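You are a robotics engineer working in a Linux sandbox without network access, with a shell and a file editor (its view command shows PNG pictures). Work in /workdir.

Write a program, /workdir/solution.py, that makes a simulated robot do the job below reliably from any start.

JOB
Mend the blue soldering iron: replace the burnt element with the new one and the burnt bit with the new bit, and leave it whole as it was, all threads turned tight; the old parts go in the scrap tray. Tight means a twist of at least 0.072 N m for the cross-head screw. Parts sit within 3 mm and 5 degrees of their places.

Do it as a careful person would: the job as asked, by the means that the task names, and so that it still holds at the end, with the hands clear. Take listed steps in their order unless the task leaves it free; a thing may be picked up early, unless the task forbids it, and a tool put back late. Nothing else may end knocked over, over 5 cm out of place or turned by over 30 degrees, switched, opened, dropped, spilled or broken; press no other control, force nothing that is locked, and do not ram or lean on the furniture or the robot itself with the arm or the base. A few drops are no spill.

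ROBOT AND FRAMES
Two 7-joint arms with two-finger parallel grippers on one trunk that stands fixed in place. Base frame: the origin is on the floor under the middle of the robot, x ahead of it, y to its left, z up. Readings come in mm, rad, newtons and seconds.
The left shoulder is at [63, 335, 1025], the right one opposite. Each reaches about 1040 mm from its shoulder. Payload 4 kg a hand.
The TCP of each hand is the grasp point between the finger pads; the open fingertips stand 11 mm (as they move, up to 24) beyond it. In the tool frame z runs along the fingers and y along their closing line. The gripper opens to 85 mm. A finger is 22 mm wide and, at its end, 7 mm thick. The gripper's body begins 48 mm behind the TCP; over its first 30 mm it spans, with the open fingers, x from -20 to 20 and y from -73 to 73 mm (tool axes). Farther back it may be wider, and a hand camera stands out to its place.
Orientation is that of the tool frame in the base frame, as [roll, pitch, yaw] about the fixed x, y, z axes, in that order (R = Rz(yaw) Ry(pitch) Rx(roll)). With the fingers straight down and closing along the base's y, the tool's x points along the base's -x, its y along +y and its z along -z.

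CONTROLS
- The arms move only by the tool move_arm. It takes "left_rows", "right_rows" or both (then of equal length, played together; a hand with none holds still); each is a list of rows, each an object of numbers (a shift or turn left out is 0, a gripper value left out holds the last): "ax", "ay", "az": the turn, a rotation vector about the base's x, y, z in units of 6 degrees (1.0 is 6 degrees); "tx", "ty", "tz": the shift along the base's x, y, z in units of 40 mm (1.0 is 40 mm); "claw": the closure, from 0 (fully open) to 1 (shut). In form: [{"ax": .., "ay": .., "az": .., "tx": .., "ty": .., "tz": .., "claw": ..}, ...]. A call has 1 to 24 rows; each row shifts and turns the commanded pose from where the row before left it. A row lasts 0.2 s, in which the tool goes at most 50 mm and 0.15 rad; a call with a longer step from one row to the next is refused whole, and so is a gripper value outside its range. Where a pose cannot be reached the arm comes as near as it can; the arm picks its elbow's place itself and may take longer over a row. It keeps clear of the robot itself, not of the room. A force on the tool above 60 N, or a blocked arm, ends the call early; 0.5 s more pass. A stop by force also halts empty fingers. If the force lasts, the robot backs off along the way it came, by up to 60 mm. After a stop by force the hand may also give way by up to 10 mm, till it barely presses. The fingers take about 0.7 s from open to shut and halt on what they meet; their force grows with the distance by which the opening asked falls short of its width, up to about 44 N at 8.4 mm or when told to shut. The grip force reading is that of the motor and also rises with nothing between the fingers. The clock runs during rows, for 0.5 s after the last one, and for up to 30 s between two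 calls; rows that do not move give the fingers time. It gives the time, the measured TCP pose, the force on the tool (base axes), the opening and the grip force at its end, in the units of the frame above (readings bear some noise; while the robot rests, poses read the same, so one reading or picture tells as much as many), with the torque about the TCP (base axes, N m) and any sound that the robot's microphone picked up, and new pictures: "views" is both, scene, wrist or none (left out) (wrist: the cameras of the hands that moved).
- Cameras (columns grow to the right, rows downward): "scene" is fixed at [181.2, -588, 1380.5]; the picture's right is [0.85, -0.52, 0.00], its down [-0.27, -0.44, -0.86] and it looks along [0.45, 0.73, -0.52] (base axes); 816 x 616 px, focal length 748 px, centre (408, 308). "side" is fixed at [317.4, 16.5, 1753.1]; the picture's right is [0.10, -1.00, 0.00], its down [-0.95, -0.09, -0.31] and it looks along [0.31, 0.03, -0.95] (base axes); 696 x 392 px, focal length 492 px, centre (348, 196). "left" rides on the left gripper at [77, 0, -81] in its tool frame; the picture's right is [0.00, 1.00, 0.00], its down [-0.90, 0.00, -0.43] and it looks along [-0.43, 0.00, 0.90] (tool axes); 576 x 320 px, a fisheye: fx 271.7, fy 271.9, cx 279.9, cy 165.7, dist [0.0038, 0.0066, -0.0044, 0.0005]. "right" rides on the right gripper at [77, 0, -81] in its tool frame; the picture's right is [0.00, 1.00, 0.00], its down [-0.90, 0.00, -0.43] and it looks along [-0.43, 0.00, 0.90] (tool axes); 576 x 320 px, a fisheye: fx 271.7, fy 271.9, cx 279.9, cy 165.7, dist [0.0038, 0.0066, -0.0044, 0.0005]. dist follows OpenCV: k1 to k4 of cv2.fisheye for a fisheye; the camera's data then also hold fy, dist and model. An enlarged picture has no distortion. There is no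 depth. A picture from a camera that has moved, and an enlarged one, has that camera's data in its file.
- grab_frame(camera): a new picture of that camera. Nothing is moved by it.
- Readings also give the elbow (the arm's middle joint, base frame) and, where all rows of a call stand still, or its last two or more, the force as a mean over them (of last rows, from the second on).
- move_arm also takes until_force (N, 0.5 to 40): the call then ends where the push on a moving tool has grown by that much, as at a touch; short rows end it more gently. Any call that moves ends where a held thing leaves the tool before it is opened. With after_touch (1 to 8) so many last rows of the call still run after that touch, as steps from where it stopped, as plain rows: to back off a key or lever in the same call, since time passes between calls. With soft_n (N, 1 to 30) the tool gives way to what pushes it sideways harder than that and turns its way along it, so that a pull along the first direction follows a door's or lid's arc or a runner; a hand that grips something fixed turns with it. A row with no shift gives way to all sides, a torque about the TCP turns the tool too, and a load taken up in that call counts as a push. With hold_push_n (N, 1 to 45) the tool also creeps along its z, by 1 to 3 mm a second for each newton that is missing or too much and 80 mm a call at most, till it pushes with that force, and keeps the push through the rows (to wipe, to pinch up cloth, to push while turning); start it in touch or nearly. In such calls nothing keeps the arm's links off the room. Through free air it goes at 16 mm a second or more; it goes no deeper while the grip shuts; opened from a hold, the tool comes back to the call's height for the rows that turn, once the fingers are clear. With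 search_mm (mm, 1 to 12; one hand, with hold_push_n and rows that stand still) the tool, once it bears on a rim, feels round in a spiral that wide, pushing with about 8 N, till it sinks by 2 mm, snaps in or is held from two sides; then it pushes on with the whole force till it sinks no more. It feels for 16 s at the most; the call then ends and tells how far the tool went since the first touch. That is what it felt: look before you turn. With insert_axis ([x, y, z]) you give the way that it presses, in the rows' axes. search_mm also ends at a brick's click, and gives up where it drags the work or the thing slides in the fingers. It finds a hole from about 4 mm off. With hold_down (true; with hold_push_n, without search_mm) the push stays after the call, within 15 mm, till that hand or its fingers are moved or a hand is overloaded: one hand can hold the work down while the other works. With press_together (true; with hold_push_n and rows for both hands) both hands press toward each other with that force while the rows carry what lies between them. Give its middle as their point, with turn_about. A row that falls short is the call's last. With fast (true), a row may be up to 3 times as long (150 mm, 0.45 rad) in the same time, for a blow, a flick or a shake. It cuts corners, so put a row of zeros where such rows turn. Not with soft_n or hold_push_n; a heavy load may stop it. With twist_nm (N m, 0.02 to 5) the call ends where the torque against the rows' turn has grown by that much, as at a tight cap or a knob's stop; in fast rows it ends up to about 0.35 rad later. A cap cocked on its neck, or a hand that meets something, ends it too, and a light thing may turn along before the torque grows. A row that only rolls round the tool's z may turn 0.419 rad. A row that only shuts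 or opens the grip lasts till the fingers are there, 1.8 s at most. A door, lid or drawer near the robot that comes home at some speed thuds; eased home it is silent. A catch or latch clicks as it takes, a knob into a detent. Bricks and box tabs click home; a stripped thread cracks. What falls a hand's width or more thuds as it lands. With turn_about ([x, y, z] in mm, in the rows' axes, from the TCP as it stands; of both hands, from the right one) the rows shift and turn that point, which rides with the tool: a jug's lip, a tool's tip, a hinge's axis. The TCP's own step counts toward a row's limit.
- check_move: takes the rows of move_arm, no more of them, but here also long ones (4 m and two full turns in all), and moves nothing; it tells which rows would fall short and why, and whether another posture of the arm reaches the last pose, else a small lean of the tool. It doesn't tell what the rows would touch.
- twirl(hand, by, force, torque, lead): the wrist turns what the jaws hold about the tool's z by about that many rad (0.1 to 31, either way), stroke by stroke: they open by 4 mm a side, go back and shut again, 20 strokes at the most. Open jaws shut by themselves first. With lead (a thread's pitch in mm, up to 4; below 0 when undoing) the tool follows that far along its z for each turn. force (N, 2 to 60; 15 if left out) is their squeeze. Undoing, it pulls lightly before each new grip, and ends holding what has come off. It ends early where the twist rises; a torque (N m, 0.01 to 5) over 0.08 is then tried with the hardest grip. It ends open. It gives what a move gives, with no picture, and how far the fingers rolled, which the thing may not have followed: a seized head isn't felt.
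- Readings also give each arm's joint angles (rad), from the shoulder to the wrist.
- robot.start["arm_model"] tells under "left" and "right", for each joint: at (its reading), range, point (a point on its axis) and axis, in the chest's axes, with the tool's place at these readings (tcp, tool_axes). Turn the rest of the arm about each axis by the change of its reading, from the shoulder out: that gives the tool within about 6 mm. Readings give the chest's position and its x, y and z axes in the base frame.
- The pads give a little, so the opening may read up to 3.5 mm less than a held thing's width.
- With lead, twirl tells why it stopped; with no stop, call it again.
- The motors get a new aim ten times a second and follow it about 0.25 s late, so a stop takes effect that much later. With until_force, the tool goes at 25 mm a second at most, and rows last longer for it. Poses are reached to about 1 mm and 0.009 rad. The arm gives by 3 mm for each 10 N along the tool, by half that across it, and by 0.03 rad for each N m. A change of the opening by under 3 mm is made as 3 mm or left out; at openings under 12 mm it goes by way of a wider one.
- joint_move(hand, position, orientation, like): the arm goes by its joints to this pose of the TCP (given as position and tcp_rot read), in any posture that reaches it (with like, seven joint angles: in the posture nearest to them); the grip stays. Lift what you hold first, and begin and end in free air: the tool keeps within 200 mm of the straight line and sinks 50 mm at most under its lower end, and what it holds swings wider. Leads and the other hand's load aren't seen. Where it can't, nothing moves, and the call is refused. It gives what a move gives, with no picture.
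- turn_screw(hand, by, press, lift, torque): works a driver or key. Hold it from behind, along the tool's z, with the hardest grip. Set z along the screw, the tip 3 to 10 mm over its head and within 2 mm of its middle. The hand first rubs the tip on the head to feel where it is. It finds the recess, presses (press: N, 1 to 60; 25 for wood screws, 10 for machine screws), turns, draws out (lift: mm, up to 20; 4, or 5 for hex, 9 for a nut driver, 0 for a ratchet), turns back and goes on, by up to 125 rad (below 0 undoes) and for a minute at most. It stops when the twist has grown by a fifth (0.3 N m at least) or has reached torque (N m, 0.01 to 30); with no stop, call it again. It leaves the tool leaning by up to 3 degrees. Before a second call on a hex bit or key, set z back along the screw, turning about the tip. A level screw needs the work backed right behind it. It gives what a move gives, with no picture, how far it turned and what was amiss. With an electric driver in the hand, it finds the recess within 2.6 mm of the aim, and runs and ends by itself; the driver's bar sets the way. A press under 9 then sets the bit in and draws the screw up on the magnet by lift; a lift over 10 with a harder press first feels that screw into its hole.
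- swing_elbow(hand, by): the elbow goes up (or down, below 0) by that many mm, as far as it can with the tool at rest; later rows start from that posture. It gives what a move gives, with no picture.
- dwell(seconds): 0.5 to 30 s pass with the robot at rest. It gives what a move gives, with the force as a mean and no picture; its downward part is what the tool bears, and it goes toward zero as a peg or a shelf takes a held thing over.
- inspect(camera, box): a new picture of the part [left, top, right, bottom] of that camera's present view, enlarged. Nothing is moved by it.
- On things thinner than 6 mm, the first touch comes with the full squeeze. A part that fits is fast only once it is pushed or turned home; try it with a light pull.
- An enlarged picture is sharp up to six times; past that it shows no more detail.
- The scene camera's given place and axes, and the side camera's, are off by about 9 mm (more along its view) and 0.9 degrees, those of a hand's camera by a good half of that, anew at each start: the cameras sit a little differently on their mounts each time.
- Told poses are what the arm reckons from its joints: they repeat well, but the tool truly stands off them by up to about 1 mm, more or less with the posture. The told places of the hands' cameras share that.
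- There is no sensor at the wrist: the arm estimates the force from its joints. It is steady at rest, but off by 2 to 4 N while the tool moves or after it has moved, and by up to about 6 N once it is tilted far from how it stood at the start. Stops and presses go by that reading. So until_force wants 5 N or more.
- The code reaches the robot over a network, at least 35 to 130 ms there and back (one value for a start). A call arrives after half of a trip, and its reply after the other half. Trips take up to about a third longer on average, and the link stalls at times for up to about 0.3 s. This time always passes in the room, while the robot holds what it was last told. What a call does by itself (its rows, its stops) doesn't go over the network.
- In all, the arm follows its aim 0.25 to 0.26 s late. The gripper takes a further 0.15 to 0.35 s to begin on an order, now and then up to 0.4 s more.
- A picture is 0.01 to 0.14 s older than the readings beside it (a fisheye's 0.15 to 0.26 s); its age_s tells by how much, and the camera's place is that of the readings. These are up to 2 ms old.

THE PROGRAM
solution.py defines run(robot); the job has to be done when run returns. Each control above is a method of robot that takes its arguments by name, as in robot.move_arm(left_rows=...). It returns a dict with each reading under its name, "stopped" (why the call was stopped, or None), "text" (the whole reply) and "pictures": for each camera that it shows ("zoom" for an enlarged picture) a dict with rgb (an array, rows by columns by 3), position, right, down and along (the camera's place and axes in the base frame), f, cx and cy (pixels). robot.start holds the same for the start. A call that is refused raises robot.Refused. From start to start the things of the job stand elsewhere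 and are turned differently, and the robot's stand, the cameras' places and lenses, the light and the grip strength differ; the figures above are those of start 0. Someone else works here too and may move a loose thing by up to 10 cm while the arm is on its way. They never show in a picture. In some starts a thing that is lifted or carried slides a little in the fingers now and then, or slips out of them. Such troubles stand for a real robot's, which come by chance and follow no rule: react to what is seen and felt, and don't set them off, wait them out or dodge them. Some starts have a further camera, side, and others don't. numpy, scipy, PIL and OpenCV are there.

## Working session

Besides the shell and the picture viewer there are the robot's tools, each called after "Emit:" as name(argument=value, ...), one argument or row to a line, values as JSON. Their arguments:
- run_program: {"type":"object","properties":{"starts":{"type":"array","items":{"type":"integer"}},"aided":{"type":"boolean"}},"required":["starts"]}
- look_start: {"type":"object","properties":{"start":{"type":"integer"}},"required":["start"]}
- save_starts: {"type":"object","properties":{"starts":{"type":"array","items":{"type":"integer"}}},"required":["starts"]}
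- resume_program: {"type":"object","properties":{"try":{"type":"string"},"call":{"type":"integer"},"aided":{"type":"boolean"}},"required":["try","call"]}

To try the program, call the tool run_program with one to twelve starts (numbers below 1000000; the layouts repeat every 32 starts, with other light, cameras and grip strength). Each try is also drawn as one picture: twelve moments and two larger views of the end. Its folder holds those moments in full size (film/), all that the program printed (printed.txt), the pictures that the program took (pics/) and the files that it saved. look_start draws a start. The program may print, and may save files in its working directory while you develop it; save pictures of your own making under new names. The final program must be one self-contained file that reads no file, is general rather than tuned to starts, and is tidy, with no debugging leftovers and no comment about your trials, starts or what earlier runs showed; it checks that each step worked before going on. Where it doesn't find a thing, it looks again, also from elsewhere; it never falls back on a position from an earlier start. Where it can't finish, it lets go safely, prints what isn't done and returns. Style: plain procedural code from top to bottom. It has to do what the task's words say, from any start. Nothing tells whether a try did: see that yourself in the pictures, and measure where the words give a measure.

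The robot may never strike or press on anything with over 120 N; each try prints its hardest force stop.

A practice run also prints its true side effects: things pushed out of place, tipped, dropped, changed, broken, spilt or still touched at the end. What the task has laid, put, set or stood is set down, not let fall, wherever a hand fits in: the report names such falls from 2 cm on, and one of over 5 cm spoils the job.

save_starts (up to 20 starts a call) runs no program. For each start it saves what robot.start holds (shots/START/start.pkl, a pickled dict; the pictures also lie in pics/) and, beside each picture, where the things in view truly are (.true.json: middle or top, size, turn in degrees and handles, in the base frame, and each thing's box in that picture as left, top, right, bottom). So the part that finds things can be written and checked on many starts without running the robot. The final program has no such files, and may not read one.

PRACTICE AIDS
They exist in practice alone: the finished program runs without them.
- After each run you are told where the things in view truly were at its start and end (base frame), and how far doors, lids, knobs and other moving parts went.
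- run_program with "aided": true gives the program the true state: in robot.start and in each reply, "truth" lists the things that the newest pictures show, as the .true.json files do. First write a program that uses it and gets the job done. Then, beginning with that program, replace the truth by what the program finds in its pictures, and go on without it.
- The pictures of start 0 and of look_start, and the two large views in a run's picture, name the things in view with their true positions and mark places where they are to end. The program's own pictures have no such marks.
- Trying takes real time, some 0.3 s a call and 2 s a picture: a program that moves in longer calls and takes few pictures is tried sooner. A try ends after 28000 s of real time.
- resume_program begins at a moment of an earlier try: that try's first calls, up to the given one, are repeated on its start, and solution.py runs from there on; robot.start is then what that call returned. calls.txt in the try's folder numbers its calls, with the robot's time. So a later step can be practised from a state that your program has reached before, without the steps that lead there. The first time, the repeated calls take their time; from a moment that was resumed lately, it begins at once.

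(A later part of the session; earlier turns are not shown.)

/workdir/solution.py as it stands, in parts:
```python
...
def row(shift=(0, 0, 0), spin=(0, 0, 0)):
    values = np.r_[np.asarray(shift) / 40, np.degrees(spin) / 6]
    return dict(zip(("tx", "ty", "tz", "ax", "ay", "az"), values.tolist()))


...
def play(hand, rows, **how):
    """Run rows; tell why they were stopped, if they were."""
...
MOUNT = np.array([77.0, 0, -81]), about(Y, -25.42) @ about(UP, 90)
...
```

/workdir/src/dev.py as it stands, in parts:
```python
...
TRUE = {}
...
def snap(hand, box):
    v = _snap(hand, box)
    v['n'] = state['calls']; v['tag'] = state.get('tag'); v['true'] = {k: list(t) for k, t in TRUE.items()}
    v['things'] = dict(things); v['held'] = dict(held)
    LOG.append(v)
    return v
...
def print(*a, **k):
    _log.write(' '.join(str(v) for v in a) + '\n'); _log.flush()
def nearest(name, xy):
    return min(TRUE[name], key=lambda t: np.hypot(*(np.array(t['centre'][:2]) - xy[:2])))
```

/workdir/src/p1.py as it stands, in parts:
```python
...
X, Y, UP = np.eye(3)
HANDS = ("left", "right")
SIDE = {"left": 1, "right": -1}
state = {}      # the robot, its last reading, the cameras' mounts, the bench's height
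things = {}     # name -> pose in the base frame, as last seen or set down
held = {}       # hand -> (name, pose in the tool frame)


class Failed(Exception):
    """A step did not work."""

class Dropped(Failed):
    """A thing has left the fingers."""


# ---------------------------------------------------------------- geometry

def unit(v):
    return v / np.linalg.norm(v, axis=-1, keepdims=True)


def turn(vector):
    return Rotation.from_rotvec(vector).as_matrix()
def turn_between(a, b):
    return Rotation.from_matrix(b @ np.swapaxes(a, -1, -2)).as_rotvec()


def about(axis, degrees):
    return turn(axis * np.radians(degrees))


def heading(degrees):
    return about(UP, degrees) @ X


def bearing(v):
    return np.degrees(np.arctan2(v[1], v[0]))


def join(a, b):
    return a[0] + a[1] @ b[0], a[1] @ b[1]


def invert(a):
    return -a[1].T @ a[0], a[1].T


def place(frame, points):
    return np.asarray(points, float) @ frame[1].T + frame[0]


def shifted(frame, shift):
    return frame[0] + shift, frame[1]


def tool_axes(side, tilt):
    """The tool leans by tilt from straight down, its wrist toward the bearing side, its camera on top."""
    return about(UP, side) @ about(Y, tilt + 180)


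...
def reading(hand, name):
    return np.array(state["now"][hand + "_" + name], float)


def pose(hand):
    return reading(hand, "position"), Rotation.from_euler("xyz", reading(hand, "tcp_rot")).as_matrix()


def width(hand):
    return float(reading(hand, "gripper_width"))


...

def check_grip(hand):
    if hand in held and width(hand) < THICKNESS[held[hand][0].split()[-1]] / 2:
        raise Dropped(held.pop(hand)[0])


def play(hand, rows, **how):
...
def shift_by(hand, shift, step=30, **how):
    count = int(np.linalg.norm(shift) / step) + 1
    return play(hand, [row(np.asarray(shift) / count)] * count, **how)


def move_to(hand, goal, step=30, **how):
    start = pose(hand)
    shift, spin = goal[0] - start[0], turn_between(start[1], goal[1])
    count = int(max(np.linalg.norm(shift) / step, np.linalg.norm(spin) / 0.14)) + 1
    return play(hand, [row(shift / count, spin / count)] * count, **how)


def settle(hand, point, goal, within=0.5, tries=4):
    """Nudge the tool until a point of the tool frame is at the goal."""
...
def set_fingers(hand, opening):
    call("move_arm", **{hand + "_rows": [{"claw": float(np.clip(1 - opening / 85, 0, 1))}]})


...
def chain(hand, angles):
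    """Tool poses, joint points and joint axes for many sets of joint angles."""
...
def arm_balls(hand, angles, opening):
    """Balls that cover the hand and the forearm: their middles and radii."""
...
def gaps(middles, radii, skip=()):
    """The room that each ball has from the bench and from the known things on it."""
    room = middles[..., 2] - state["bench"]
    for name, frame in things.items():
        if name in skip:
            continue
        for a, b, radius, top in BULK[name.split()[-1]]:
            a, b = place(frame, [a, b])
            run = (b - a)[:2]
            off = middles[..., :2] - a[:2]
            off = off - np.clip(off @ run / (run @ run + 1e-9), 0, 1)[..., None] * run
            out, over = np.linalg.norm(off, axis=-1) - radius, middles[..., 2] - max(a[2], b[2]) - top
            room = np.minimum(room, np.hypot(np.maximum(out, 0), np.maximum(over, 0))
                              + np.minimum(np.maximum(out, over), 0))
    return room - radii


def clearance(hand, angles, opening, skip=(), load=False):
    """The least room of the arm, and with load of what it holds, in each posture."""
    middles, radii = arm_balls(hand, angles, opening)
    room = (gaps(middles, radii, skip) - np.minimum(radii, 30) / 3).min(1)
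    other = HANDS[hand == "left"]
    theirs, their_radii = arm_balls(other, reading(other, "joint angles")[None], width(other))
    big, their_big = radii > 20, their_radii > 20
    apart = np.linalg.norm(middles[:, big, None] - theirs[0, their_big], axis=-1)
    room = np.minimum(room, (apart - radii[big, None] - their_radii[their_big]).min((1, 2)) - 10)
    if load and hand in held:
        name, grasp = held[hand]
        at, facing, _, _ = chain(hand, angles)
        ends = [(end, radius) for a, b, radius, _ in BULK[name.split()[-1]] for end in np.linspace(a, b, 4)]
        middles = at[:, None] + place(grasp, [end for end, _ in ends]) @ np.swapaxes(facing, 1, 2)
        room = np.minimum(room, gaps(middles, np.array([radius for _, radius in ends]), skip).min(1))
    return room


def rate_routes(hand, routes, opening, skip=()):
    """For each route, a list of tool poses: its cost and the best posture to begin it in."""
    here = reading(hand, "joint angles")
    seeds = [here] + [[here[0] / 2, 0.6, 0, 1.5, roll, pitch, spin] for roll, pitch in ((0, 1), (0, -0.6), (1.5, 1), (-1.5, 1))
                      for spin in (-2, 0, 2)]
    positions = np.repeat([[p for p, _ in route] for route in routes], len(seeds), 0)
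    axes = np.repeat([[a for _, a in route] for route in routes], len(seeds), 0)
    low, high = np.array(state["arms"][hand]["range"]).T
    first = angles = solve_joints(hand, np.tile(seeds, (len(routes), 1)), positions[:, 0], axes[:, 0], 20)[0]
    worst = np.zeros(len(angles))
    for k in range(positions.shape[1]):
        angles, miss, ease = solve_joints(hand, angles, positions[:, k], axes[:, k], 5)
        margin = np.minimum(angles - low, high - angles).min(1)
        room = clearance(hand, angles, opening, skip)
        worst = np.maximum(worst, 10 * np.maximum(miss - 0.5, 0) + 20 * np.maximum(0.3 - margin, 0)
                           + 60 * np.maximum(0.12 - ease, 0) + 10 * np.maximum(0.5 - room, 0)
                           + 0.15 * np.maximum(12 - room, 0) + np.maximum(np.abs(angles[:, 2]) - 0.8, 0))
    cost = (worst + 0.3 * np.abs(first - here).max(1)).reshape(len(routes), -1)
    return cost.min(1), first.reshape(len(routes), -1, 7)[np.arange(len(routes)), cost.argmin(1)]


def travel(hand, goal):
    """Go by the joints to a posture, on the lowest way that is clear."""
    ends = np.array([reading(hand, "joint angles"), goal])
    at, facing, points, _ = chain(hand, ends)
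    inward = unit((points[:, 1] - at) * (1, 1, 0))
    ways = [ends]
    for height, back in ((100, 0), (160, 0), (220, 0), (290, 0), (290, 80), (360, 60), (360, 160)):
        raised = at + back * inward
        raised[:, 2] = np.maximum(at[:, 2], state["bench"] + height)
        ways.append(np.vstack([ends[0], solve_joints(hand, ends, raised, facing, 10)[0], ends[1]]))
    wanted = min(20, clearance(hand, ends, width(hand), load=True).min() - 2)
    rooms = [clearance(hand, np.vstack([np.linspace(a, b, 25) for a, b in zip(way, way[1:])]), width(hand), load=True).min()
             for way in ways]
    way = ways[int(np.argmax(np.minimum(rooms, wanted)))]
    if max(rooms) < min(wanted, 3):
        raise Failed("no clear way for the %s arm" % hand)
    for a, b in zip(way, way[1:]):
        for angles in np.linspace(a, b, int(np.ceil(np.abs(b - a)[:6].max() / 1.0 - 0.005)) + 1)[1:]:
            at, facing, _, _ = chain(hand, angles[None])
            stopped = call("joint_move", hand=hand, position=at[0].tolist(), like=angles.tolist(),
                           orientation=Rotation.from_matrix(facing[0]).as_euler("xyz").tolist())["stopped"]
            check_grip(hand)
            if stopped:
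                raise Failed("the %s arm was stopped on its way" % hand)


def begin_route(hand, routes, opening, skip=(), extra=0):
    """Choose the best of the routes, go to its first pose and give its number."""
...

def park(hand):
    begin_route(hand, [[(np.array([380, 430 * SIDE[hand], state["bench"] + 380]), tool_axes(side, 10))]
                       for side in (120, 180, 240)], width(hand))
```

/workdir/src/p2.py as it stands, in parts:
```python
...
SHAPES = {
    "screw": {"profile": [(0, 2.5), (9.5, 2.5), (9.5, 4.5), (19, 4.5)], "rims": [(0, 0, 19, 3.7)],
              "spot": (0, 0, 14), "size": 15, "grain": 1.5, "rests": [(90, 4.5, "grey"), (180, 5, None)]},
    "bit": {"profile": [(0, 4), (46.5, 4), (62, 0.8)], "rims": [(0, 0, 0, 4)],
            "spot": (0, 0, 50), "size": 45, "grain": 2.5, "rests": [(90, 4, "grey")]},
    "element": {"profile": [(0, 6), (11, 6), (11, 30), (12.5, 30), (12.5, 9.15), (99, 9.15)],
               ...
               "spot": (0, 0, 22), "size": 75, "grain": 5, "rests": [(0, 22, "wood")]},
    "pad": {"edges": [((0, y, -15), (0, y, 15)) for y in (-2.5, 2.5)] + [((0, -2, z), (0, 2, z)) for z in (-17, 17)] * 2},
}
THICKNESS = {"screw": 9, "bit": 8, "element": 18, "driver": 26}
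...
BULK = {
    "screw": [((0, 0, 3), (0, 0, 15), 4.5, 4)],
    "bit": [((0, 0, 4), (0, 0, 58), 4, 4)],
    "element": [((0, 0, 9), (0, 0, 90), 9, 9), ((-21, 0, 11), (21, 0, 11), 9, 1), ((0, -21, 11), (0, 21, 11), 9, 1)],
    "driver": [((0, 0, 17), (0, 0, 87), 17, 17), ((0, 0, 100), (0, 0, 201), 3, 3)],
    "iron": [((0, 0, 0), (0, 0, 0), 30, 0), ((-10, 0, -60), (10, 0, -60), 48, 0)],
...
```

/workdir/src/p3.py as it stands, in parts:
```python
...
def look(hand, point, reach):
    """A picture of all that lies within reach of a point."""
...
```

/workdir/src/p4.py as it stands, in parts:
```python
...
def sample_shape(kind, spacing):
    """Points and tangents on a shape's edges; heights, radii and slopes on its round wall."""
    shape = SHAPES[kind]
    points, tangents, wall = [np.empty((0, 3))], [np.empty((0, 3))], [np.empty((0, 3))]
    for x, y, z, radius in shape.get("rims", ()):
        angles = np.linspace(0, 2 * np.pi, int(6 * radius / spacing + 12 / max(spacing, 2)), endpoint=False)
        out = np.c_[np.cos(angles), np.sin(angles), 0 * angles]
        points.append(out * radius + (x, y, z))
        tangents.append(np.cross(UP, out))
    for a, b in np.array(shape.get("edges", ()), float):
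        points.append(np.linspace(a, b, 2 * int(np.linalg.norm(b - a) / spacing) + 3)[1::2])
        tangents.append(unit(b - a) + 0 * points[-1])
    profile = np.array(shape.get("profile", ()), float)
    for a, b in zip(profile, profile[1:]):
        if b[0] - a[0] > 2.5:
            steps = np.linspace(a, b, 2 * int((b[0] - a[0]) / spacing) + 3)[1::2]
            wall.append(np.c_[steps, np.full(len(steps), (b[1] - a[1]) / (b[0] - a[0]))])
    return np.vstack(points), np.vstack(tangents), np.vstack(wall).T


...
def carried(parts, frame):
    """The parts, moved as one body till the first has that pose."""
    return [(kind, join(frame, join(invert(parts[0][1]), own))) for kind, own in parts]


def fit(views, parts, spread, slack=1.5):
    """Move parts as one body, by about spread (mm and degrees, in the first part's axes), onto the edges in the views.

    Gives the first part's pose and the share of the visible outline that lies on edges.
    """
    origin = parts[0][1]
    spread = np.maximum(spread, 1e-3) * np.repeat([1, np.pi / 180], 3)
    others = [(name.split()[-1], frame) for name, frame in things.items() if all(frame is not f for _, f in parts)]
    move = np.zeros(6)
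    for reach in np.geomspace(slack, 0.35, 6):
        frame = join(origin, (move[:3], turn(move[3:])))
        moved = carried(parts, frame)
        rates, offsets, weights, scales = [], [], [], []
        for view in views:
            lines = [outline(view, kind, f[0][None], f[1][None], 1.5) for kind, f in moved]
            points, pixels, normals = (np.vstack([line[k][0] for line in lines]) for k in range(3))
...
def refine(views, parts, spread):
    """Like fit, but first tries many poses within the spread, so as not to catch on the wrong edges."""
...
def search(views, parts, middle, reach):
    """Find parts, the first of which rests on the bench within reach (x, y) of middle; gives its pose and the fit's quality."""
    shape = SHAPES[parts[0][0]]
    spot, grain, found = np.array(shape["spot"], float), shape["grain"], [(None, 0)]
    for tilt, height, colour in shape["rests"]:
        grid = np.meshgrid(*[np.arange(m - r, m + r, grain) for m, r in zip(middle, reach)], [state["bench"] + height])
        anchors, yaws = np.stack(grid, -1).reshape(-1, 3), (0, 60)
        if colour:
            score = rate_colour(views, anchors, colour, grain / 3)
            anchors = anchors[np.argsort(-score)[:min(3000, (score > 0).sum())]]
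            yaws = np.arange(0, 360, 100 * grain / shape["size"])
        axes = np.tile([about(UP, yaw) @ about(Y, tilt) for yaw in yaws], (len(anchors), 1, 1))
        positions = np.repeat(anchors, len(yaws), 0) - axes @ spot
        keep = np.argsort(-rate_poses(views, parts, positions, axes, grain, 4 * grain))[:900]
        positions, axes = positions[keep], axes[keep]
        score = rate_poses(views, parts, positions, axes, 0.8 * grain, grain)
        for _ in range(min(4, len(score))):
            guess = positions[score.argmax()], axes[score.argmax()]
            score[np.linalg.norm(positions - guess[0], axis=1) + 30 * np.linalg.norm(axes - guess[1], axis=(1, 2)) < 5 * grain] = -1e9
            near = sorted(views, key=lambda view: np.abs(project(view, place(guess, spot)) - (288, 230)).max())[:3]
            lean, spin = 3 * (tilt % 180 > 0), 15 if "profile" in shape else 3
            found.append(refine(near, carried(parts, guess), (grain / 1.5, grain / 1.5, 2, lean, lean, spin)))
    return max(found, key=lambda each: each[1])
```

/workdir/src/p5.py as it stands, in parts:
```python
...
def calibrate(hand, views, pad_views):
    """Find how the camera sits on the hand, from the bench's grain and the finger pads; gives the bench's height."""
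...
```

```bash
cd /workdir && python - <<'EOF'
s=open('src/p1.py').read()
s=s.replace('''held = {}       # hand -> (name, pose in the tool frame)
''','''hosts = {}      # name -> the thing that it sits on or in
held = {}       # hand -> (name, pose in the tool frame)
''')
s=s.replace('''def tool_axes(side''','''def backed(tool, distance):
    return shifted(tool, -distance * tool[1][:, 2])


def spun(frame, degrees):
    return frame[0], frame[1] @ about(UP, degrees)


def tool_axes(side''')
s=s.replace('''def check_grip(hand):
    if hand in held and width(hand) < THICKNESS[held[hand][0].split()[-1]] / 2:
        raise Dropped(held.pop(hand)[0])
''','''def check_grip(hand):
    if hand in held and width(hand) < THICKNESS[kind_of(held[hand][0])] / 2:
        name, grasp = held.pop(hand)
        raise Dropped(name, join(pose(hand), grasp)[0])
''')
s=s.replace('''class Dropped(Failed):
    """A thing has left the fingers."""
''','''class Dropped(Failed):
    """A thing has left the fingers; the arguments are its name and the place."""


def kind_of(name):
    return name.split()[-1]


def other_hand(hand):
    return HANDS[hand == "left"]
''')
s=s.replace("BULK[name.split()[-1]]","BULK[kind_of(name)]")
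a=s.index("def clearance("); b=s.index("def rate_routes(")
s=s[:a]+'''def load_balls(hand, angles):
    """Balls that cover what the hand holds."""
    if hand not in held:
        return np.empty((len(angles), 0, 3)), np.empty(0)
    name, grasp = held[hand]
    at, facing, _, _ = chain(hand, angles)
    balls = np.array([(*end, radius) for a, b, radius, _ in BULK[kind_of(name)] for end in np.linspace(a, b, 5)])
    return at[:, None] + place(grasp, balls[:, :3]) @ np.swapaxes(facing, 1, 2), balls[:, 3]


def clearance(hand, angles, opening, skip=(), loaded=False):
    """The least room of the arm, and if loaded of what it holds, in each posture."""
    middles, radii = arm_balls(hand, angles, opening)
    room = (gaps(middles, radii, skip) - np.minimum(radii, 30) / 3).min(1)
    middles, radii = middles[:, radii > 20], radii[radii > 20]
    if loaded and hand in held:
        load = load_balls(hand, angles)
        room = np.minimum(room, gaps(*load, skip).min(1))
        middles, radii = np.concatenate([middles, load[0]], 1), np.r_[radii, load[1]]
    other = other_hand(hand)
    posture = reading(other, "joint angles")[None]
    for theirs, their_radii in (arm_balls(other, posture, width(other)), load_balls(other, posture)):
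        apart = np.linalg.norm(middles[:, :, None] - theirs[0], axis=-1) - radii[:, None] - their_radii
        room = np.minimum(room, apart.min((1, 2), initial=1e3) - 10)
    return room


'''+s[b:]
s=s.replace("load=True","loaded=True")
s=s.replace('''def park(hand):
    begin_route(''','''def park(hand):
    if np.linalg.norm(pose(hand)[0] - (380, 430 * SIDE[hand], state["bench"] + 380)) < 20:
        return
    begin_route(''')
open('src/p1.py','w').write(s)
s=open('src/p4.py').read()
s=s.replace("name.split()[-1]","kind_of(name)")
s=s.replace("steps = np.linspace(a, b, 2 * int((b[0] - a[0]) / spacing) + 3)[1::2]","steps = np.linspace(a, b, 2 * int((b[0] - a[0] + 4) / spacing) + 3)[1::2]")
s=s.replace("for _ in range(min(4, len(score))):","for _ in range(min(6, len(score))):")
open('src/p4.py','w').write(s)
s=open('src/p2.py').read()
s=s.replace('''"rims": [(0, 0, 19, 3.7)],''','''"rims": [(0, 0, 19, 3.7), (0, 0, 9.5, 4.5)],''')
open('src/p2.py','w').write(s)
EOF
cat > src/p6.py <<'EOF'


# ---------------------------------------------------------------- finding the things

SCREWS = {"first screw": 180, "second screw": 300, "third screw": 60}       # their bearings on the iron
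# Feet of the parts in their hosts' frames; the iron's origin is the middle of the flange's top.
ELEMENT_SEAT, BIT_SEAT, SPARE_BIT_SEAT = (0, 0, -12.5), (0, 0, 64), (45, 0, 6)
TIGHT, LOOSE = -9.5, -4.5
WORK_AREA = (620, 0), (215, 520)
OVERVIEWS = ((600, 250, 1100, 170, 5), (500, 230, 1080, 170, 30), (470, 70, 1120, 180, 25), (580, 330, 1080, 90, 25),
             (560, 260, 1090, 20, 0))


def upright(point):
    return np.array(point, float), np.eye(3)


def screw_seat(name, height):
    return upright(22 * heading(SCREWS[name]) + height * UP)


def put_on(name, host, seat):
    things[name], hosts[name] = join(things[host], seat), host


def group(name):
    """The names of a thing's host and of all that sits on it, the host first."""
    host = hosts.get(name, name)
    return [host] + [guest for guest in things if hosts.get(guest) == host]


def parts_of(names):
    return [(kind_of(name), things[name]) for name in names]


def move_group(names, frame):
    things.update(zip(names, [own for _, own in carried(parts_of(names), frame)]))


def overviews(hand, askew=0):
    views = []
    park(other_hand(hand))
    for x, y, z, side, tilt in OVERVIEWS:
        begin_route(hand, [[(np.array([x, y * SIDE[hand], z], float), tool_axes(side * SIDE[hand] + askew, tilt))]], width(hand))
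        views.append(snap(hand, (120, 0, 440, 320)))
    park(hand)
    return views


def survey():
    """Calibrate both cameras and find all the things of the job."""
    views, heights = [], []
    for hand in HANDS:
        own = overviews(hand)
        pad_views = [snap(hand, (130, 180, 430, 320))]
        set_fingers(hand, 8)
        pad_views.append(snap(hand, (230, 180, 330, 280)))
        set_fingers(hand, 85)
        heights.append(calibrate(hand, own, pad_views))
        views += own
    state["bench"] = np.mean(heights)
    guests = {"iron": {"old element": upright(ELEMENT_SEAT), "old bit": upright(BIT_SEAT),
                       **{name: screw_seat(name, TIGHT) for name in SCREWS}},
              "spares": {"new bit": upright(SPARE_BIT_SEAT)}}
    for name in ("iron", "tray", "rack", "spares", "driver", "new element"):
        parts = [(kind_of(name), upright((0, 0, 0)))] + [(kind_of(guest), seat) for guest, seat in guests.get(name, {}).items()]
        frame, quality = search(views, parts, *WORK_AREA)
        if quality < 0.5:
            views += overviews("left", 25) + overviews("right", 25)
            frame, quality = search(views, parts, *WORK_AREA)
        if quality < 0.45:
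            raise Failed("the %s was not found" % name)
        things[name] = frame
        for guest, seat in guests.get(name, {}).items():
            put_on(guest, name, seat)


def sight(hand, name):
    """Measure where a thing's host stands now, from where the hand is; tell whether it was seen."""
    names = group(name)
    parts, shape = parts_of(names), SHAPES[kind_of(names[0])]
    middle = place(parts[0][1], shape["spot"])
    if names[0] == "iron":
        view = look(hand, (middle + things[name][0]) / 2 + 10 * UP, 45 + max(things[name][0][2] - middle[2], 0) * 0.6)
        frame, quality = refine([view], parts, (2, 2, 2, 0, 0, 0.7))
    else:
        view = look(hand, middle, shape["size"] + 70)
        lean = 2 * (parts[0][1][1][2, 2] < 0.9)
        near = refine([view], parts, (2, 2, 2, lean, lean, 10 if "profile" in shape else 2))
        far = search([view], parts, middle[:2], (110, 110))
        frame, quality = far if far[1] > near[1] + 0.05 else near
        if shape is SHAPES["element"] and quality > 0.45:
            frame = refine([view], carried(parts, frame), (0, 0, 0, 0, 0, 30))[0]
    if quality > 0.45:
        move_group(names, frame)
    return view if quality > 0.45 else None


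def seen_at(view, name):
    """Whether a part is seen where it should sit on its host; its pose is brought up to date."""
    frame, quality = refine([view], parts_of([name]), (0.4, 0.4, 1.5, 0.7, 0.7, 2 if kind_of(name) == "element" else 0))
    if quality > 0.3:
        things[name] = frame
    return quality > 0.3


def hunt(name, place_lost):
    """Look for a thing on the bench, first around the place where it was lost, then farther off."""
    hosts.pop(name, None)
    things.setdefault(name, upright(place_lost))
    names = group(name)
    parts, small = parts_of(names), SHAPES[kind_of(name)]["grain"] < 3
    height, stride = (170, 130) if small else (270, 190)
    saved = {each: things.pop(each) for each in names}
    (x, y), (half_x, half_y) = WORK_AREA
    spots = [(a, b) for a in np.arange(x - half_x + 50, x + half_x, stride) for b in np.arange(y - half_y + 50, y + half_y, stride)]
    for spot in [place_lost[:2]] + sorted(spots, key=lambda spot: np.linalg.norm(spot - place_lost[:2])):
        hand, views = HANDS[bool(spot[1] < 0)], []
        park(other_hand(hand))
        for sides in (range(100, 180, 20), range(200, 280, 20)):
            target = np.array([*spot, state["bench"]])
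            routes = [[backed((target, tool_axes(side, 25)), height + more)] for side in sides for more in (0, 60, 130)]
            begin_route(hand, routes, width(hand), extra=np.tile([0, 1, 2], len(sides)))
            views.append(look(hand, target, 200))
        frame, quality = search(views, parts, spot, (stride, stride))
        if quality > 0.5:
            things.update(saved)
            move_group(names, frame)
            park(hand)
            return
    raise Failed("the %s was not found again" % name)
EOF
cat > src/p7.py <<'EOF'


# ---------------------------------------------------------------- taking, carrying and setting down

# Grips as (tilt of the tool against the part's axis, height on the part, where that point lies in the tool frame).
GRIPS = {
    ("screw", "standing"): [(74, 11.5, (-11.7, 0, 22.1)), (66, 11.5, (-11.4, 0, 23.6))],
    ("screw", "lying"): [(90, 11.5, (-11, 0, 21.5))],
    ("bit", "standing"): [(75, 39, (0, 0, 18)), (62, 41, (0, 0, 18))],
    ("bit", "lying"): [(90, 39, (0, 0, 21.5))],
    ("element", "standing"): [(tilt, 62, (0, 0, 15)) for tilt in (75, 60, 88)],
    ("element", "lying"): [(tilt, 62, (0, 0, 15)) for tilt in (88, 75)],
    ("driver", "lying"): [(90, 86, (0, 0, 13))],
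}
OPENING = {"screw": 17, "bit": 28, "element": 44, "driver": 42}


def grip_pose(frame, toward, tilt, height, spot):
    """The tool's pose for a grip on a round part, with the wrist in the direction toward."""
    axes = frame[1] @ tool_axes(bearing(toward @ frame[1]), tilt)
    return place(frame, (0, 0, height)) - axes @ spot, axes


def stands(frame):
    return frame[1][2, 2] > 0.7


def clear_of_tube(name, frame, tool):
    """A screw on the iron can be reached only from the outside."""
    out = (frame[0] - things["iron"][0])[:2]
    return kind_of(name) != "screw" or np.linalg.norm(out) > 30 or unit(out) @ unit(-tool[1][:2, 2]) > np.cos(np.radians(21))


def ways_to_take(name, grip):
    """Directions for the wrist, and for each the route into the grip and up."""
    frame = things[name]
    towards = [heading(side) for side in range(0, 360, 10)] if stands(frame) else [UP]
    tools = [(toward, grip_pose(frame, toward, *grip)) for toward in towards]
    tools = [(toward, tool) for toward, tool in tools if clear_of_tube(name, frame, tool)]
    return [toward for toward, _ in tools], [[backed(tool, 55), tool, shifted(tool, 30 * UP)] for _, tool in tools]


def ways_to_set(name, grasp, goals):
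    """Spins and numbers of the goals, and for each the route from above into it and away."""
    choices, routes = [], []
    for number, goal in enumerate(goals):
        if stands(goal):
            spins = range(0, 360, 60 if kind_of(name) == "element" else 10)
        else:
            spins = [bearing(UP @ goal[1]) - bearing(-grasp[1][2])]
        for spin in spins:
            tool = join(spun(goal, spin), invert(grasp))
            if clear_of_tube(name, goal, tool):
                above = shifted(tool, (INSET[kind_of(name)] + 14 if stands(goal) else 90) * UP)
                choices.append((number, spin))
                routes.append([backed(above, 25), above, tool, backed(tool, 45)])
    return choices, routes


INSET = {"screw": 9.5, "bit": 23, "element": 11}


def choose_grip(name, goals, hands):
    """The hand and the grip that do best both for taking the thing and for setting it at one of the goals."""
    kind, rated = kind_of(name), []
    for hand in hands:
        for rank, grip in enumerate(GRIPS[kind, "standing" if stands(things[name]) else "lying"]):
            routes = ways_to_take(name, grip)[1]
            cost = rate_routes(hand, routes, OPENING[kind], [name])[0].min() + 0.4 * rank
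            if goals and cost < 15:
                grasp = join(invert(routes[0][1]), things[name])
                cost += rate_routes(hand, ways_to_set(name, grasp, goals)[1], OPENING[kind], [name])[0].min()
            rated.append((cost, hand, grip))
    return min(rated, key=lambda each: each[0])[1:]


def see_grasp(hand, view=None):
    """Measure how the held thing lies between the fingers, which let it slide only along their pads."""
    name, grasp = held[hand]
    kind = kind_of(name)
    view = view or look(hand, place(join(pose(hand), grasp), SHAPES[kind]["spot"]), SHAPES[kind]["size"] + 15)
    pads = join(view["tool"], upright((0, 0, 16)))
    parts = [("none", pads), (kind, join(view["tool"], grasp))]
    frame, quality = refine([view], parts, (1.5, 0.3, 1.5, 0.3, 2, 0.3))
    if quality > 0.3:
        held[hand] = name, join(invert(view["tool"]), carried(parts, frame)[1][1])


def take(name, goals=(), hands=HANDS):
    """Grip a thing and lift it clear; gives the hand."""
    kind = kind_of(name)
    for _ in range(6):
        hand, grip = choose_grip(name, goals, hands)
        park(other_hand(hand))
        set_fingers(hand, OPENING[kind])
        towards, routes = ways_to_take(name, grip)
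        toward = towards[begin_route(hand, routes, OPENING[kind], [name])]
        expected = grip_pose(things[name], toward, *grip)
        view = sight(hand, name)
        if not view or (name in hosts and not seen_at(view, name)):
            lost = name if view else group(name)[0]
            hunt(lost, things[lost][0])
            continue
        tool = grip_pose(things[name], toward, *grip)
        if np.linalg.norm(tool[0] - expected[0]) > 10 or np.linalg.norm(turn_between(tool[1], expected[1])) > 0.12:
            continue
        stopped = move_to(hand, backed(tool, 25)) or move_to(hand, backed(tool, 4), step=5, until_force=8)
        if not stopped:
            settle(hand, grip[2], place(tool, grip[2]), 0.7, 3)
            set_fingers(hand, 0)
            if abs(width(hand) - THICKNESS[kind]) < 0.35 * THICKNESS[kind]:
                grasp = join(invert(tool), things[name])
                seated = hosts.pop(name, None)
                held[hand] = name, shifted(grasp, (tool[0] - pose(hand)[0]) @ tool[1] * (1, 0, 1))
                frame = things.pop(name)
                if not shift_by(hand, (INSET[kind] + 12 if seated else 30) * UP, step=4, until_force=20):
                    see_grasp(hand)
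                    return hand
                del held[hand]
                things[name] = frame
                if seated:
                    hosts[name] = seated
            set_fingers(hand, OPENING[kind])
        move_to(hand, backed(pose(hand), 50))
    raise Failed("the %s could not be taken" % name)


def lower_into(hand, goal):
    """Bring the held part's foot over its hole and down; tell whether it went all the way in."""
    name, grasp = held[hand]
    inset = goal[0][2] - 0
    return inset
EOF
echo ok
```

```text
ok
```

```bash
cd /workdir && python - <<'EOF'
s=open('src/p4.py').read()
s=s.replace('''    others = [(kind_of(name), frame) for name, frame in things.items() if all(frame is not f for _, f in parts)]
''','''    others = [(kind_of(name), frame) for name, frame in things.items()]
    others += [(kind_of(name), join(pose(hand), grasp)) for hand, (name, grasp) in held.items()]
    others = [(kind, frame) for kind, frame in others if all(kind != k or np.linalg.norm(frame[0] - f[0]) > 25 for k, f in parts)]
''')
open('src/p4.py','w').write(s)
s=open('src/p2.py').read()
s=s.replace('''    "pad": {''','''    "pivot": {},
    "pad": {''')
open('src/p2.py','w').write(s)
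EOF
cat > src/p7.py <<'EOF'


# ---------------------------------------------------------------- taking, carrying and setting down

# Grips as (tilt of the tool against the part's axis, height on the part, where that point lies in the tool frame).
GRIPS = {
    ("screw", "standing"): [(74, 11.5, (-11.7, 0, 22.1)), (66, 11.5, (-11.4, 0, 23.6))],
    ("screw", "lying"): [(90, 11.5, (-11, 0, 21.5))],
    ("bit", "standing"): [(75, 39, (0, 0, 18)), (62, 41, (0, 0, 18))],
    ("bit", "lying"): [(90, 39, (0, 0, 21.5))],
    ("element", "standing"): [(tilt, 32, (0, 0, 15)) for tilt in (70, 58)] + [(80, 65, (0, 0, 15))],
    ("element", "lying"): [(75, 32, (0, 0, 15)), (88, 55, (0, 0, 15))],
    ("driver", "lying"): [(90, 86, (0, 0, 13))],
}
OPENING = {"screw": 17, "bit": 22, "element": 40, "driver": 42}
DEEPEST = {"screw": 9.5, "bit": 23, "element": 11, "driver": 0}      # how far a part goes into a hole


def grip_pose(frame, toward, tilt, height, spot):
    """The tool's pose for a grip on a round part, with the wrist in the direction toward."""
    axes = frame[1] @ tool_axes(bearing(toward @ frame[1]), tilt)
    return place(frame, (0, 0, height)) - axes @ spot, axes


def stands(frame):
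    return frame[1][2, 2] > 0.7


def clear_of_tube(name, frame, tool):
    """A screw on the iron can be reached only from the outside."""
    out = (frame[0] - things["iron"][0])[:2]
    return kind_of(name) != "screw" or np.linalg.norm(out) > 30 or unit(out) @ unit(-tool[1][:2, 2]) > np.cos(np.radians(21))


def ways_to_take(name, grip):
    """Directions for the wrist, and for each the route into the grip and up."""
    frame = things[name]
    towards = [heading(side) for side in range(0, 360, 10)] if stands(frame) else [UP]
    tools = [(toward, grip_pose(frame, toward, *grip)) for toward in towards]
    tools = [(toward, tool) for toward, tool in tools if clear_of_tube(name, frame, tool)]
    return [toward for toward, _ in tools], [[backed(tool, 55), tool, shifted(tool, 30 * UP)] for _, tool in tools]


def ways_to_set(name, grasp, goals):
    """Numbers and spins of the goals, and for each the route from a look-out into it and away."""
    kind, choices, routes = kind_of(name), [], []
    for number, goal in enumerate(goals):
        spins = range(0, 360, 60 if kind == "element" else 10) if stands(goal) else [bearing(UP @ goal[1]) - bearing(-grasp[1][2])]
        for spin in spins:
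            tool = join(spun(goal, spin), invert(grasp))
            if clear_of_tube(name, goal, tool):
                above = shifted(tool, (DEEPEST[kind] + 14 if stands(goal) else 100) * UP)
                aside = -unit(tool[1][:, 2] * (1, 1, 0)) * (75 if kind == "element" else 25) * stands(goal)
                choices.append((number, spin))
                routes.append([shifted(above, aside), above, tool, backed(tool, 45)])
    return choices, routes


def choose_grip(name, goals, hands):
    """The hand and the grip that do best both for taking the thing and for setting it at one of the goals."""
    kind, rated = kind_of(name), []
    for hand in hands:
        for rank, grip in enumerate(GRIPS[kind, "standing" if stands(things[name]) else "lying"]):
            routes = ways_to_take(name, grip)[1]
            cost = rate_routes(hand, routes, OPENING[kind], [name])[0].min() + 0.4 * rank
            if goals and cost < 15:
                grasp = join(invert(routes[0][1]), things[name])
                cost += rate_routes(hand, ways_to_set(name, grasp, goals)[1], OPENING[kind], [name])[0].min()
            rated.append((cost, hand, grip))
    return min(rated, key=lambda each: each[0])[1:]


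def see_grasp(hand, view=None, spread=(1.5, 0.3, 1.5, 0.3, 2, 0.3)):
    """Measure how the held thing lies between the fingers; spread is in the tool's axes. Tell whether it was seen."""
    name, grasp = held[hand]
    shape = SHAPES[kind_of(name)]
    view = view or look(hand, place(join(pose(hand), grasp), shape["spot"]), shape["size"] + 15)
    tool = view["tool"] if view["hand"] == hand else pose(hand)
    parts = [("pivot", join(tool, upright((0, 0, 16)))), (kind_of(name), join(tool, grasp))]
    frame, quality = refine([view], parts, spread)
    if quality > 0.3:
        held[hand] = name, join(invert(tool), carried(parts, frame)[1][1])
    return quality > 0.3


def grip_and_lift(hand, name, tool, spot):
    """Move into the grip, shut the fingers and lift; tell whether the thing came along."""
    kind = kind_of(name)
    if move_to(hand, backed(tool, 30)) or move_to(hand, backed(tool, 3), step=5, until_force=8):
        return False
    settle(hand, spot, place(tool, spot), 0.7, 3)
    set_fingers(hand, 0)
    if abs(width(hand) - THICKNESS[kind]) > 0.35 * THICKNESS[kind]:
        return False
    frame, host = things.pop(name), hosts.pop(name, None)
    sideways = (place(tool, spot) - place(pose(hand), spot)) @ tool[1][:, 1]
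    held[hand] = name, shifted(join(invert(pose(hand)), frame), -sideways * Y)
    if shift_by(hand, (DEEPEST[kind] + 12) * UP, step=4, until_force=20):
        del held[hand]
        things[name] = frame
        hosts.update({name: host} if host else {})
    return hand in held


def take(name, goals=(), hands=HANDS):
    """Find a thing, grip it and lift it clear; gives the hand."""
    kind = kind_of(name)
    for _ in range(6):
        hand, grip = choose_grip(name, goals, hands)
        park(other_hand(hand))
        set_fingers(hand, OPENING[kind])
        towards, routes = ways_to_take(name, grip)
        best = begin_route(hand, routes, OPENING[kind], [name])
        view = sight(hand, name)
        if not view or (name in hosts and not seen_at(view, name)):
            lost = name if view else group(name)[0]
            hunt(lost, things[lost][0])
            continue
        tool, planned = grip_pose(things[name], towards[best], *grip), routes[best][1]
        if np.linalg.norm(tool[0] - planned[0]) < 10 and np.linalg.norm(turn_between(tool[1], planned[1])) < 0.12:
            if grip_and_lift(hand, name, tool, grip[2]):
                return hand
            set_fingers(hand, OPENING[kind])
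            move_to(hand, backed(tool, 55))
    raise Failed("the %s could not be taken" % name)


def lower_into(hand, goal, depth):
    """Put the held part's foot into a hole of that depth, trying a little to each side if it lands on the rim."""
    foot, axes = held[hand][1][0], pose(hand)[1]
    forward, across = unit(axes[:, 2] * (1, 1, 0)), axes[:, 1]
    for off in (0, 1.3 * forward, -1.3 * forward, 1.3 * across, -1.3 * across):
        mouth = goal[0] + depth * UP + off
        for height in (8, 5):
            shift_by(hand, mouth + height * UP - place(pose(hand), foot))
        settle(hand, foot, mouth + 2.5 * UP, 0.6, 3)
        shift_by(hand, -(depth + 6) * UP, step=2, until_force=6)
        short = (place(pose(hand), foot) - goal[0])[2]
        if 1 < short < depth - 3:
            shift_by(hand, -(short + 4) * UP, step=2, until_force=12, soft_n=3)
            short = (place(pose(hand), foot) - goal[0])[2]
        if short < 2.4:
            return True
        shift_by(hand, (depth - short + 10) * UP, step=4)
    return False


def deliver(hand, host, seats, depth=0):
    """Set the held thing on one of the seats, given in the host's frame, and let go; depth is that of a seat's hole."""
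    name = held[hand][0]
    kind = kind_of(name)
    for _ in range(5):
        base = things.get(host, upright((0, 0, 0)))
        choices, routes = ways_to_set(name, held[hand][1], [join(base, seat) for seat in seats])
        number, spin = choices[begin_route(hand, routes, OPENING[kind])]
        if host and not sight(hand, host):
            hunt(host, base[0])
        now = things.get(host, base)
        if np.linalg.norm(now[0] - base[0]) > 10 or np.linalg.norm(turn_between(now[1], base[1])) > 0.1:
            continue
        see_grasp(hand)
        goal = spun(join(now, seats[number]), spin)
        tool = join(goal, invert(held[hand][1]))
        if depth:
            move_to(hand, shifted(tool, (DEEPEST[kind] + 14) * UP))
            done = lower_into(hand, goal, depth)
        else:
            move_to(hand, shifted(tool, 25 * UP), until_force=10)
            shift_by(hand, -31 * UP, step=3, until_force=6)
            done = (pose(hand)[0] - tool[0])[2] < 14
        if done:
            del held[hand]
            things[name] = goal
            hosts.update({name: host} if host else {})
            set_fingers(hand, OPENING[kind])
            move_to(hand, backed(pose(hand), 55 if depth else 90), step=15)
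            return goal
        shift_by(hand, 15 * UP)
    raise Failed("the %s could not be set down" % name)
EOF
cat > src/p8.py <<'EOF'


# ---------------------------------------------------------------- the driver

def driver_grip(hand, frame):
    """The right hand takes the driver across its collar, the left one from behind."""
    if hand == "right":
        return grip_pose(frame, UP, *GRIPS["driver", "lying"][0])
    return join(spun(frame, bearing(UP @ frame[1])), upright((0, 0, 43)))


def pass_driver(giver):
    """Hand the driver over to the other hand."""
    taker, meeting = other_hand(giver), (np.array([450, 30, state["bench"] + 220]), tool_axes(90, 90))
    park(taker)
    set_fingers(taker, 60)
    begin_route(giver, [[driver_grip(giver, meeting)]], width(giver))
    see_grasp(giver, spread=(2, 0.5, 2, 0.5, 2, 0.5))
    frame = join(pose(giver), held[giver][1])
    begin_route(taker, [[backed(driver_grip(taker, frame), 75)]], 60)
    found, quality = refine([look(taker, place(frame, (0, 0, 70)), 90)], [("driver", frame)], (2, 2, 2, 0.7, 0.7, 0))
    frame = found if quality > 0.3 else frame
    tool = driver_grip(taker, frame)
    stopped = move_to(taker, tool, step=8, until_force=10)
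    settle(taker, (0, 0, 0), tool[0], 0.8, 2)
    set_fingers(taker, 60 if stopped else 0)
    check_grip(giver)
    if not 20 < width(taker) < 38:
        set_fingers(taker, 60)
        move_to(taker, backed(tool, 75))
        raise Failed("the driver could not be handed over")
    held[taker] = "driver", join(invert(pose(taker)), frame)
    del held[giver]
    set_fingers(giver, 60)
    move_to(giver, backed(pose(giver), 75))
    check_grip(taker)


def driver_tip():
    return place(held["left"][1], (0, 0, 204))


def spin_driver(axis, degrees, rise=0, **how):
    """Turn the driver about its tip, rising by so much meanwhile; tell whether that was stopped."""
    calls = 1 if how.get("fast") else 3
    count = int(abs(degrees) / 13) + 1
    rows = [row(axis * rise / count / calls, axis * np.radians(degrees) / count / calls)] * count + [row()] * 2
    return any(play("left", rows, turn_about=(pose("left")[1] @ driver_tip()).tolist(), **how) for _ in range(calls))


def take_stations(name, way):
    """The right hand goes to watch a screw from the side, the left one holds the driver over it; gives the axis to turn about."""
    head, iron = place(things[name], (0, 0, 19)), things["iron"][0]
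    sides = [bearing(head - iron) + s * a for s in (-1, 1) for a in range(60, 121, 10)]
    watches = [[(head + 10 * UP - tool_axes(side, 78) @ (15, 0, 90), tool_axes(side, 78))] for side in sides]
    side = sides[begin_route("right", watches, width("right"))]
    inward = bearing(chain("left", reading("left", "joint angles")[None])[2][0, 1] - head)
    leans = [(0, np.eye(3))] + [(lean, about(heading(inward + 90 + aside), lean)) for lean in (3, 6) for aside in (-40, 0, 40)]
    leans = [(lean, leant) for lean, leant in leans if np.linalg.norm((head + 80 * leant @ UP - iron)[:2]) > 17.5]
    options = [(lean, leant, side + roll + more) for lean, leant in leans for roll in (90, 270) for more in (-30, -15, 0, 15, 30)]
    routes = []
    for _, leant, roll in options:
        turns = [leant @ tool_axes(roll + way * quarter, 0) for quarter in (0, 90, 180, 270)]
        routes.append([(head - axes @ driver_tip(), axes) for axes in turns])
        routes[-1].insert(0, shifted(routes[-1][0], 95 * UP))
    best = begin_route("left", routes, width("left"), extra=np.array([0.15 * lean for lean, _, _ in options]))
    return options[best][1] @ UP


def watch(name, offset, spread=(2.5, 0.05, 3, 0.02, 1.5, 0)):
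    """See the driver's tip and the screw from the side; gives how high the screw stands over its tight place."""
    view = look("right", place(things[name], (0, 0, 32)), 48)
    view["tool"] = shifted(view["tool"], offset)
    if not see_grasp("left", view, spread) and not see_grasp("left", view, 2.5 * np.array(spread)):
        raise Failed("the driver's tip is not seen")
    seat = join(things["iron"], screw_seat(name, TIGHT))
    frame, quality = refine([view], [("screw", (np.r_[seat[0][:2], things[name][0][2]], seat[1]))], (0.3, 0.3, 1, 0, 0, 0))
    if quality < 0.3:
        raise Failed("the %s is not seen" % name)
    things[name] = frame
    return (frame[0] - seat[0])[2]


def driver_sits_well():
    position, axes = held["left"][1]
    grip = position + 43 * axes[:, 2]
    return abs(grip[0]) < 6 and -12 < grip[2] < 16 and axes[2, 2] > np.cos(np.radians(4))


def stroke(name, axis, way, **how):
    """One turn of the driver through 270 degrees; gives the twist it ended with and how deep the tip was in the head."""
    head, start = place(things[name], (0, 0, 19)), pose("left")[1]
    shift_by("left", head + 5 * axis - place(pose("left"), driver_tip()))
    settle("left", driver_tip(), head + 2 * axis, 0.8, 3)
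    play("left", [row(-4.5 * axis)] * 2 + [row()])
    stopped = spin_driver(axis, 270 * way, 0.6 * way, **how)
    twist = -way * reading("left", "moment") @ axis if stopped else 0
    depth = (head - place(pose("left"), driver_tip())) @ axis
    turned = (way * np.degrees(turn_between(start, pose("left")[1]) @ axis) + 30) % 360 - 30
    shift_by("left", 16 * axis)
    spin_driver(axis, -way * (turned if stopped else 270), fast=True)
    return twist, depth


def drive(name, way):
    """Undo (way 1) or tighten (way -1) a screw; tell whether that is done, or the driver has to be gripped anew."""
    axis = take_stations(name, way)
    sight("left", "iron")
    shift_by("left", place(things[name], (0, 0, 19)) + 30 * axis - place(pose("left"), driver_tip()), step=10, until_force=8)
    if not sight("left", "iron"):
        raise Failed("the iron is not seen")
    seen, quality = refine([look("right", things["iron"][0] + 10 * UP, 48)], parts_of(group("iron")), (2, 2, 2, 0, 0, 0.3))
    offset = things["iron"][0] - seen[0]
    watch(name, offset)
    shift_by("left", place(things[name], (0, 0, 19)) + 12 * axis - place(pose("left"), driver_tip()))
    spin_driver(axis, 90 * way, fast=True)
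    watch(name, offset, (0.05, 1, 0.05, 0.5, 0.02, 0))
    spin_driver(axis, -90 * way, fast=True)
    spare_strokes, twist = 2, 0
    for _ in range(30):
        height = watch(name, offset)
        done = twist > 0.45 and height < 1 if way < 0 else height > 4.2 and spare_strokes == 0
        if done or not driver_sits_well():
            shift_by("left", 95 * UP)
            return done
        if way > 0:
            twist, depth = stroke(name, axis, way, fast=True)
            spare_strokes = max(spare_strokes - (height > 4.2 and depth > 1.5), 0)
        else:
            twist, depth = stroke(name, axis, way, twist_nm=0.5, **({"fast": True} if height > 1.2 else {}))
    shift_by("left", 95 * UP)
    raise Failed("the %s does not turn" % name)


def drive_all(way):
    """Fetch the driver, undo or tighten the three screws, and put the driver back."""
    take("driver", hands=["right"])
    home = shifted(join(pose("right"), held["right"][1]), -12 * UP)
    pass_driver("right")
    for name in SCREWS:
        for _ in range(4):
            if drive(name, way):
                break
            pass_driver("left")
            pass_driver("right")
    pass_driver("left")
    park("left")
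    deliver("right", None, [home])
    park("right")
EOF
cat > src/p9.py <<'EOF'


# ---------------------------------------------------------------- the job

def lying(kind, across, flipped):
    """A part's pose on the tray's floor."""
    tilt, height, _ = SHAPES[kind]["rests"][-1]
    axes = about(UP, 180 * flipped) @ about(Y, tilt)
    return np.array([0, across, 4 + height]) - axes @ (0, 0, SHAPES[kind]["profile"][-1][0] / 2), axes


def carry(name, host, seats, depth=0):
    hand = take(name, [join(things[host], seat) for seat in seats])
    goal = deliver(hand, host, seats, depth)
    view = sight(hand, host)
    if view:
        seen_at(view, name)
    park(hand)


def steps():
    yield "finding the things", survey, ()
    yield "scrapping the burnt bit", carry, ("old bit", "tray", [lying("bit", -30, flipped) for flipped in (0, 1)])
    yield "undoing the screws", drive_all, (1,)
    for name, x in zip(SCREWS, (-60, -30, 0)):
        yield "taking out the " + name, carry, (name, "rack", [upright((x, 0, 12.5))], 9.5)
    yield "scrapping the burnt element", carry, ("old element", "tray", [lying("element", 14, flipped) for flipped in (0, 1)])
    yield "fitting the new element", carry, ("new element", "iron", [upright(ELEMENT_SEAT)], 10.5)
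    for name in reversed(SCREWS):
        yield "putting in the " + name, carry, (name, "iron", [screw_seat(name, LOOSE)], 4.5)
    yield "tightening the screws", drive_all, (-1,)
    yield "fitting the new bit", carry, ("new bit", "iron", [upright(BIT_SEAT)], 22.5)


def run(robot):
    state.update(robot=robot, now=robot.start, arms=robot.start["arm_model"], bench=745.0, mounts=dict.fromkeys(HANDS, MOUNT))
    for title, step, args in steps():
        step(*args)
EOF
cat >> src/dev.py <<'EOF'
def _fmt(x):
    if isinstance(x, tuple) and len(x) == 2 and isinstance(x[1], np.ndarray) and x[1].shape == (3, 3):
        return '<%s z%s>' % (np.round(x[0], 1), np.round(x[1][:, 2], 3))
    if isinstance(x, dict): return 'view%s' % x.get('n') if 'rgb' in x else str(x)
    if isinstance(x, (list, tuple)): return '(' + ','.join(_fmt(v) for v in x[:4]) + (',..)' if len(x) > 4 else ')')
    if isinstance(x, (float, np.floating)): return '%.2f' % x
    return str(x)
_depth = [0]
def trace(name, after=None, args=True, pre=False):
    f = globals()[name]
    def g(*a, **k):
        if pre: print(' ' * _depth[0] + '>' + name, _fmt(a) if args else '', 'c', state.get('calls'), 't', state['now']['time_s'])
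        _depth[0] += 1
        try: r = f(*a, **k)
        finally: _depth[0] -= 1
        if not pre or r is not None or after: print(' ' * _depth[0] + name, _fmt(a) if args and not pre else '', '->', _fmt(r), after(r, *a, **k) if after else '')
        return r
    globals()[name] = g
FITS = []
_refine = refine
def refine(views, parts, spread):
    r = _refine(views, parts, spread)
    if not state.get('searching') and parts[0][0] != 'pad':
        FITS.append(([v['n'] for v in views], [v['tool'] for v in views], parts, tuple(spread), r, dict(things), {h: (n, join(pose(h), g)) for h, (n, g) in held.items()}))
        print(' ' * _depth[0] + 'fit#%d' % (len(FITS) - 1), 'v', [v['n'] for v in views], [k for k, _ in parts[:2]], 'q %.2f' % r[1], 'd', (r[0][0] - parts[0][1][0]) @ parts[0][1][1], np.degrees(turn_between(parts[0][1][1], r[0][1])) @ parts[0][1][1])
    return r
_search = search
def search(*a):
    state['searching'] = True
    r = _search(*a)
    state['searching'] = False
    print(' ' * _depth[0] + 'search', a[1][0][0], _fmt(r))
    return r
_rate = rate_routes
_begin = begin_route
def begin_route(hand, routes, opening, skip=(), extra=0):
    c, p = _rate(hand, routes, opening, skip); b = int(np.argmin(c + extra))
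    if c[b] > 2.5: print(' ' * _depth[0] + 'route', hand, b, 'cost %.1f' % c[b], routes[b][0][0], p[b])
    globals()['rate_routes'] = lambda *a: (c, p)
    try: return _begin(hand, routes, opening, skip, extra)
    finally: globals()['rate_routes'] = _rate
TN = {'old bit': 'burnt bit', 'old element': 'burnt element', 'driver': 'cross screwdriver'}
def truth(name, p):
    n = 'cross-head screw' if 'screw' in name else TN.get(name, name)
    if n not in TRUE: return ''
    t = nearest(n, p); return 'TRUE %s %s tilt %s yaw %s' % (t['centre'], t.get('foot_top_z'), t.get('tilt'), t.get('yaw'))
def hf(h): return join(pose(h), held[h][1]) if h in held else None
for n in ('take', 'deliver', 'pass_driver', 'drive', 'hunt'): trace(n, pre=True, args=n != 'deliver')
trace('choose_grip', args=False)
trace('grip_and_lift', args=False, after=lambda r, h, *a: 'w %s F %s' % (width(h), reading(h, 'wrist_force')))
trace('lower_into', args=False, after=lambda r, h, g, d: 'foot-goal %s F %s %s' % (hf(h)[0] - g[0], reading(h, 'wrist_force'), truth(held[h][0], g[0])))
trace('stroke', args=False, after=lambda r, n, *a, **k: 't %s q7 %s %s' % (state['now']['time_s'], reading('left', 'joint angles')[6], truth(n, things[n][0])))
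trace('watch', args=False, after=lambda r, *a: 'tip %s grip %s' % (driver_tip(), place(held['left'][1], (0, 0, 43))))
_dump = dump
def dump():
    _dump(); pickle.dump(FITS, open('F.pkl', 'wb'))
def run(robot):
    import traceback, copy
    t0 = time.time()
    state.update(robot=robot, now=robot.start, bench=745.0, mounts=dict.fromkeys(HANDS, MOUNT), calls=0)
    first = 0
    if RESUME:
        first = RESUME[1]; s, a, b, c = pickle.load(open('/workdir/runs/%s/cp%d.pkl' % RESUME, 'rb'))
        state.update(s); things.update(a); hosts.update(b); held.update(c)
    else: state['arms'] = robot.start['arm_model']
    try:
        for k, (title, step, args) in enumerate(steps()):
            if k < first or k in SKIP: continue
            if k > LAST: break
            pickle.dump(({k: v for k, v in state.items() if k not in ('robot', 'now')}, things, hosts, held), open('cp%d.pkl' % k, 'wb'))
            print('=== step', k, title, 'call', state['calls'], 't', state['now']['time_s'], 'real', int(time.time() - t0))
            state['tag'] = 'survey' if k == 0 else str(k)
            step(*args)
        print('=== END call', state['calls'], 't', state['now']['time_s'], 'real', int(time.time() - t0))
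        pickle.dump(({k: v for k, v in state.items() if k not in ('robot', 'now')}, things, hosts, held), open('cp%d.pkl' % k, 'wb'))
    except Exception:
        print(traceback.format_exc()[-1500:])
    dump()
EOF
cat > mk.sh <<'EOF'
#!/bin/bash
# usage: mk.sh LAST "SKIP" "RESUME"
cd /workdir
cat src/p[1-9].py src/dev.py > solution.py
echo "LAST=${1:-99}; SKIP=[${2}]; RESUME=${3:-None}" >> solution.py
python -c "import ast;ast.parse(open('/workdir/solution.py').read())" && wc -l solution.py
EOF
chmod +x mk.sh; ./mk.sh 2; python -m pyflakes solution.py 2>/dev/null | head
```

```text
1301 solution.py
```

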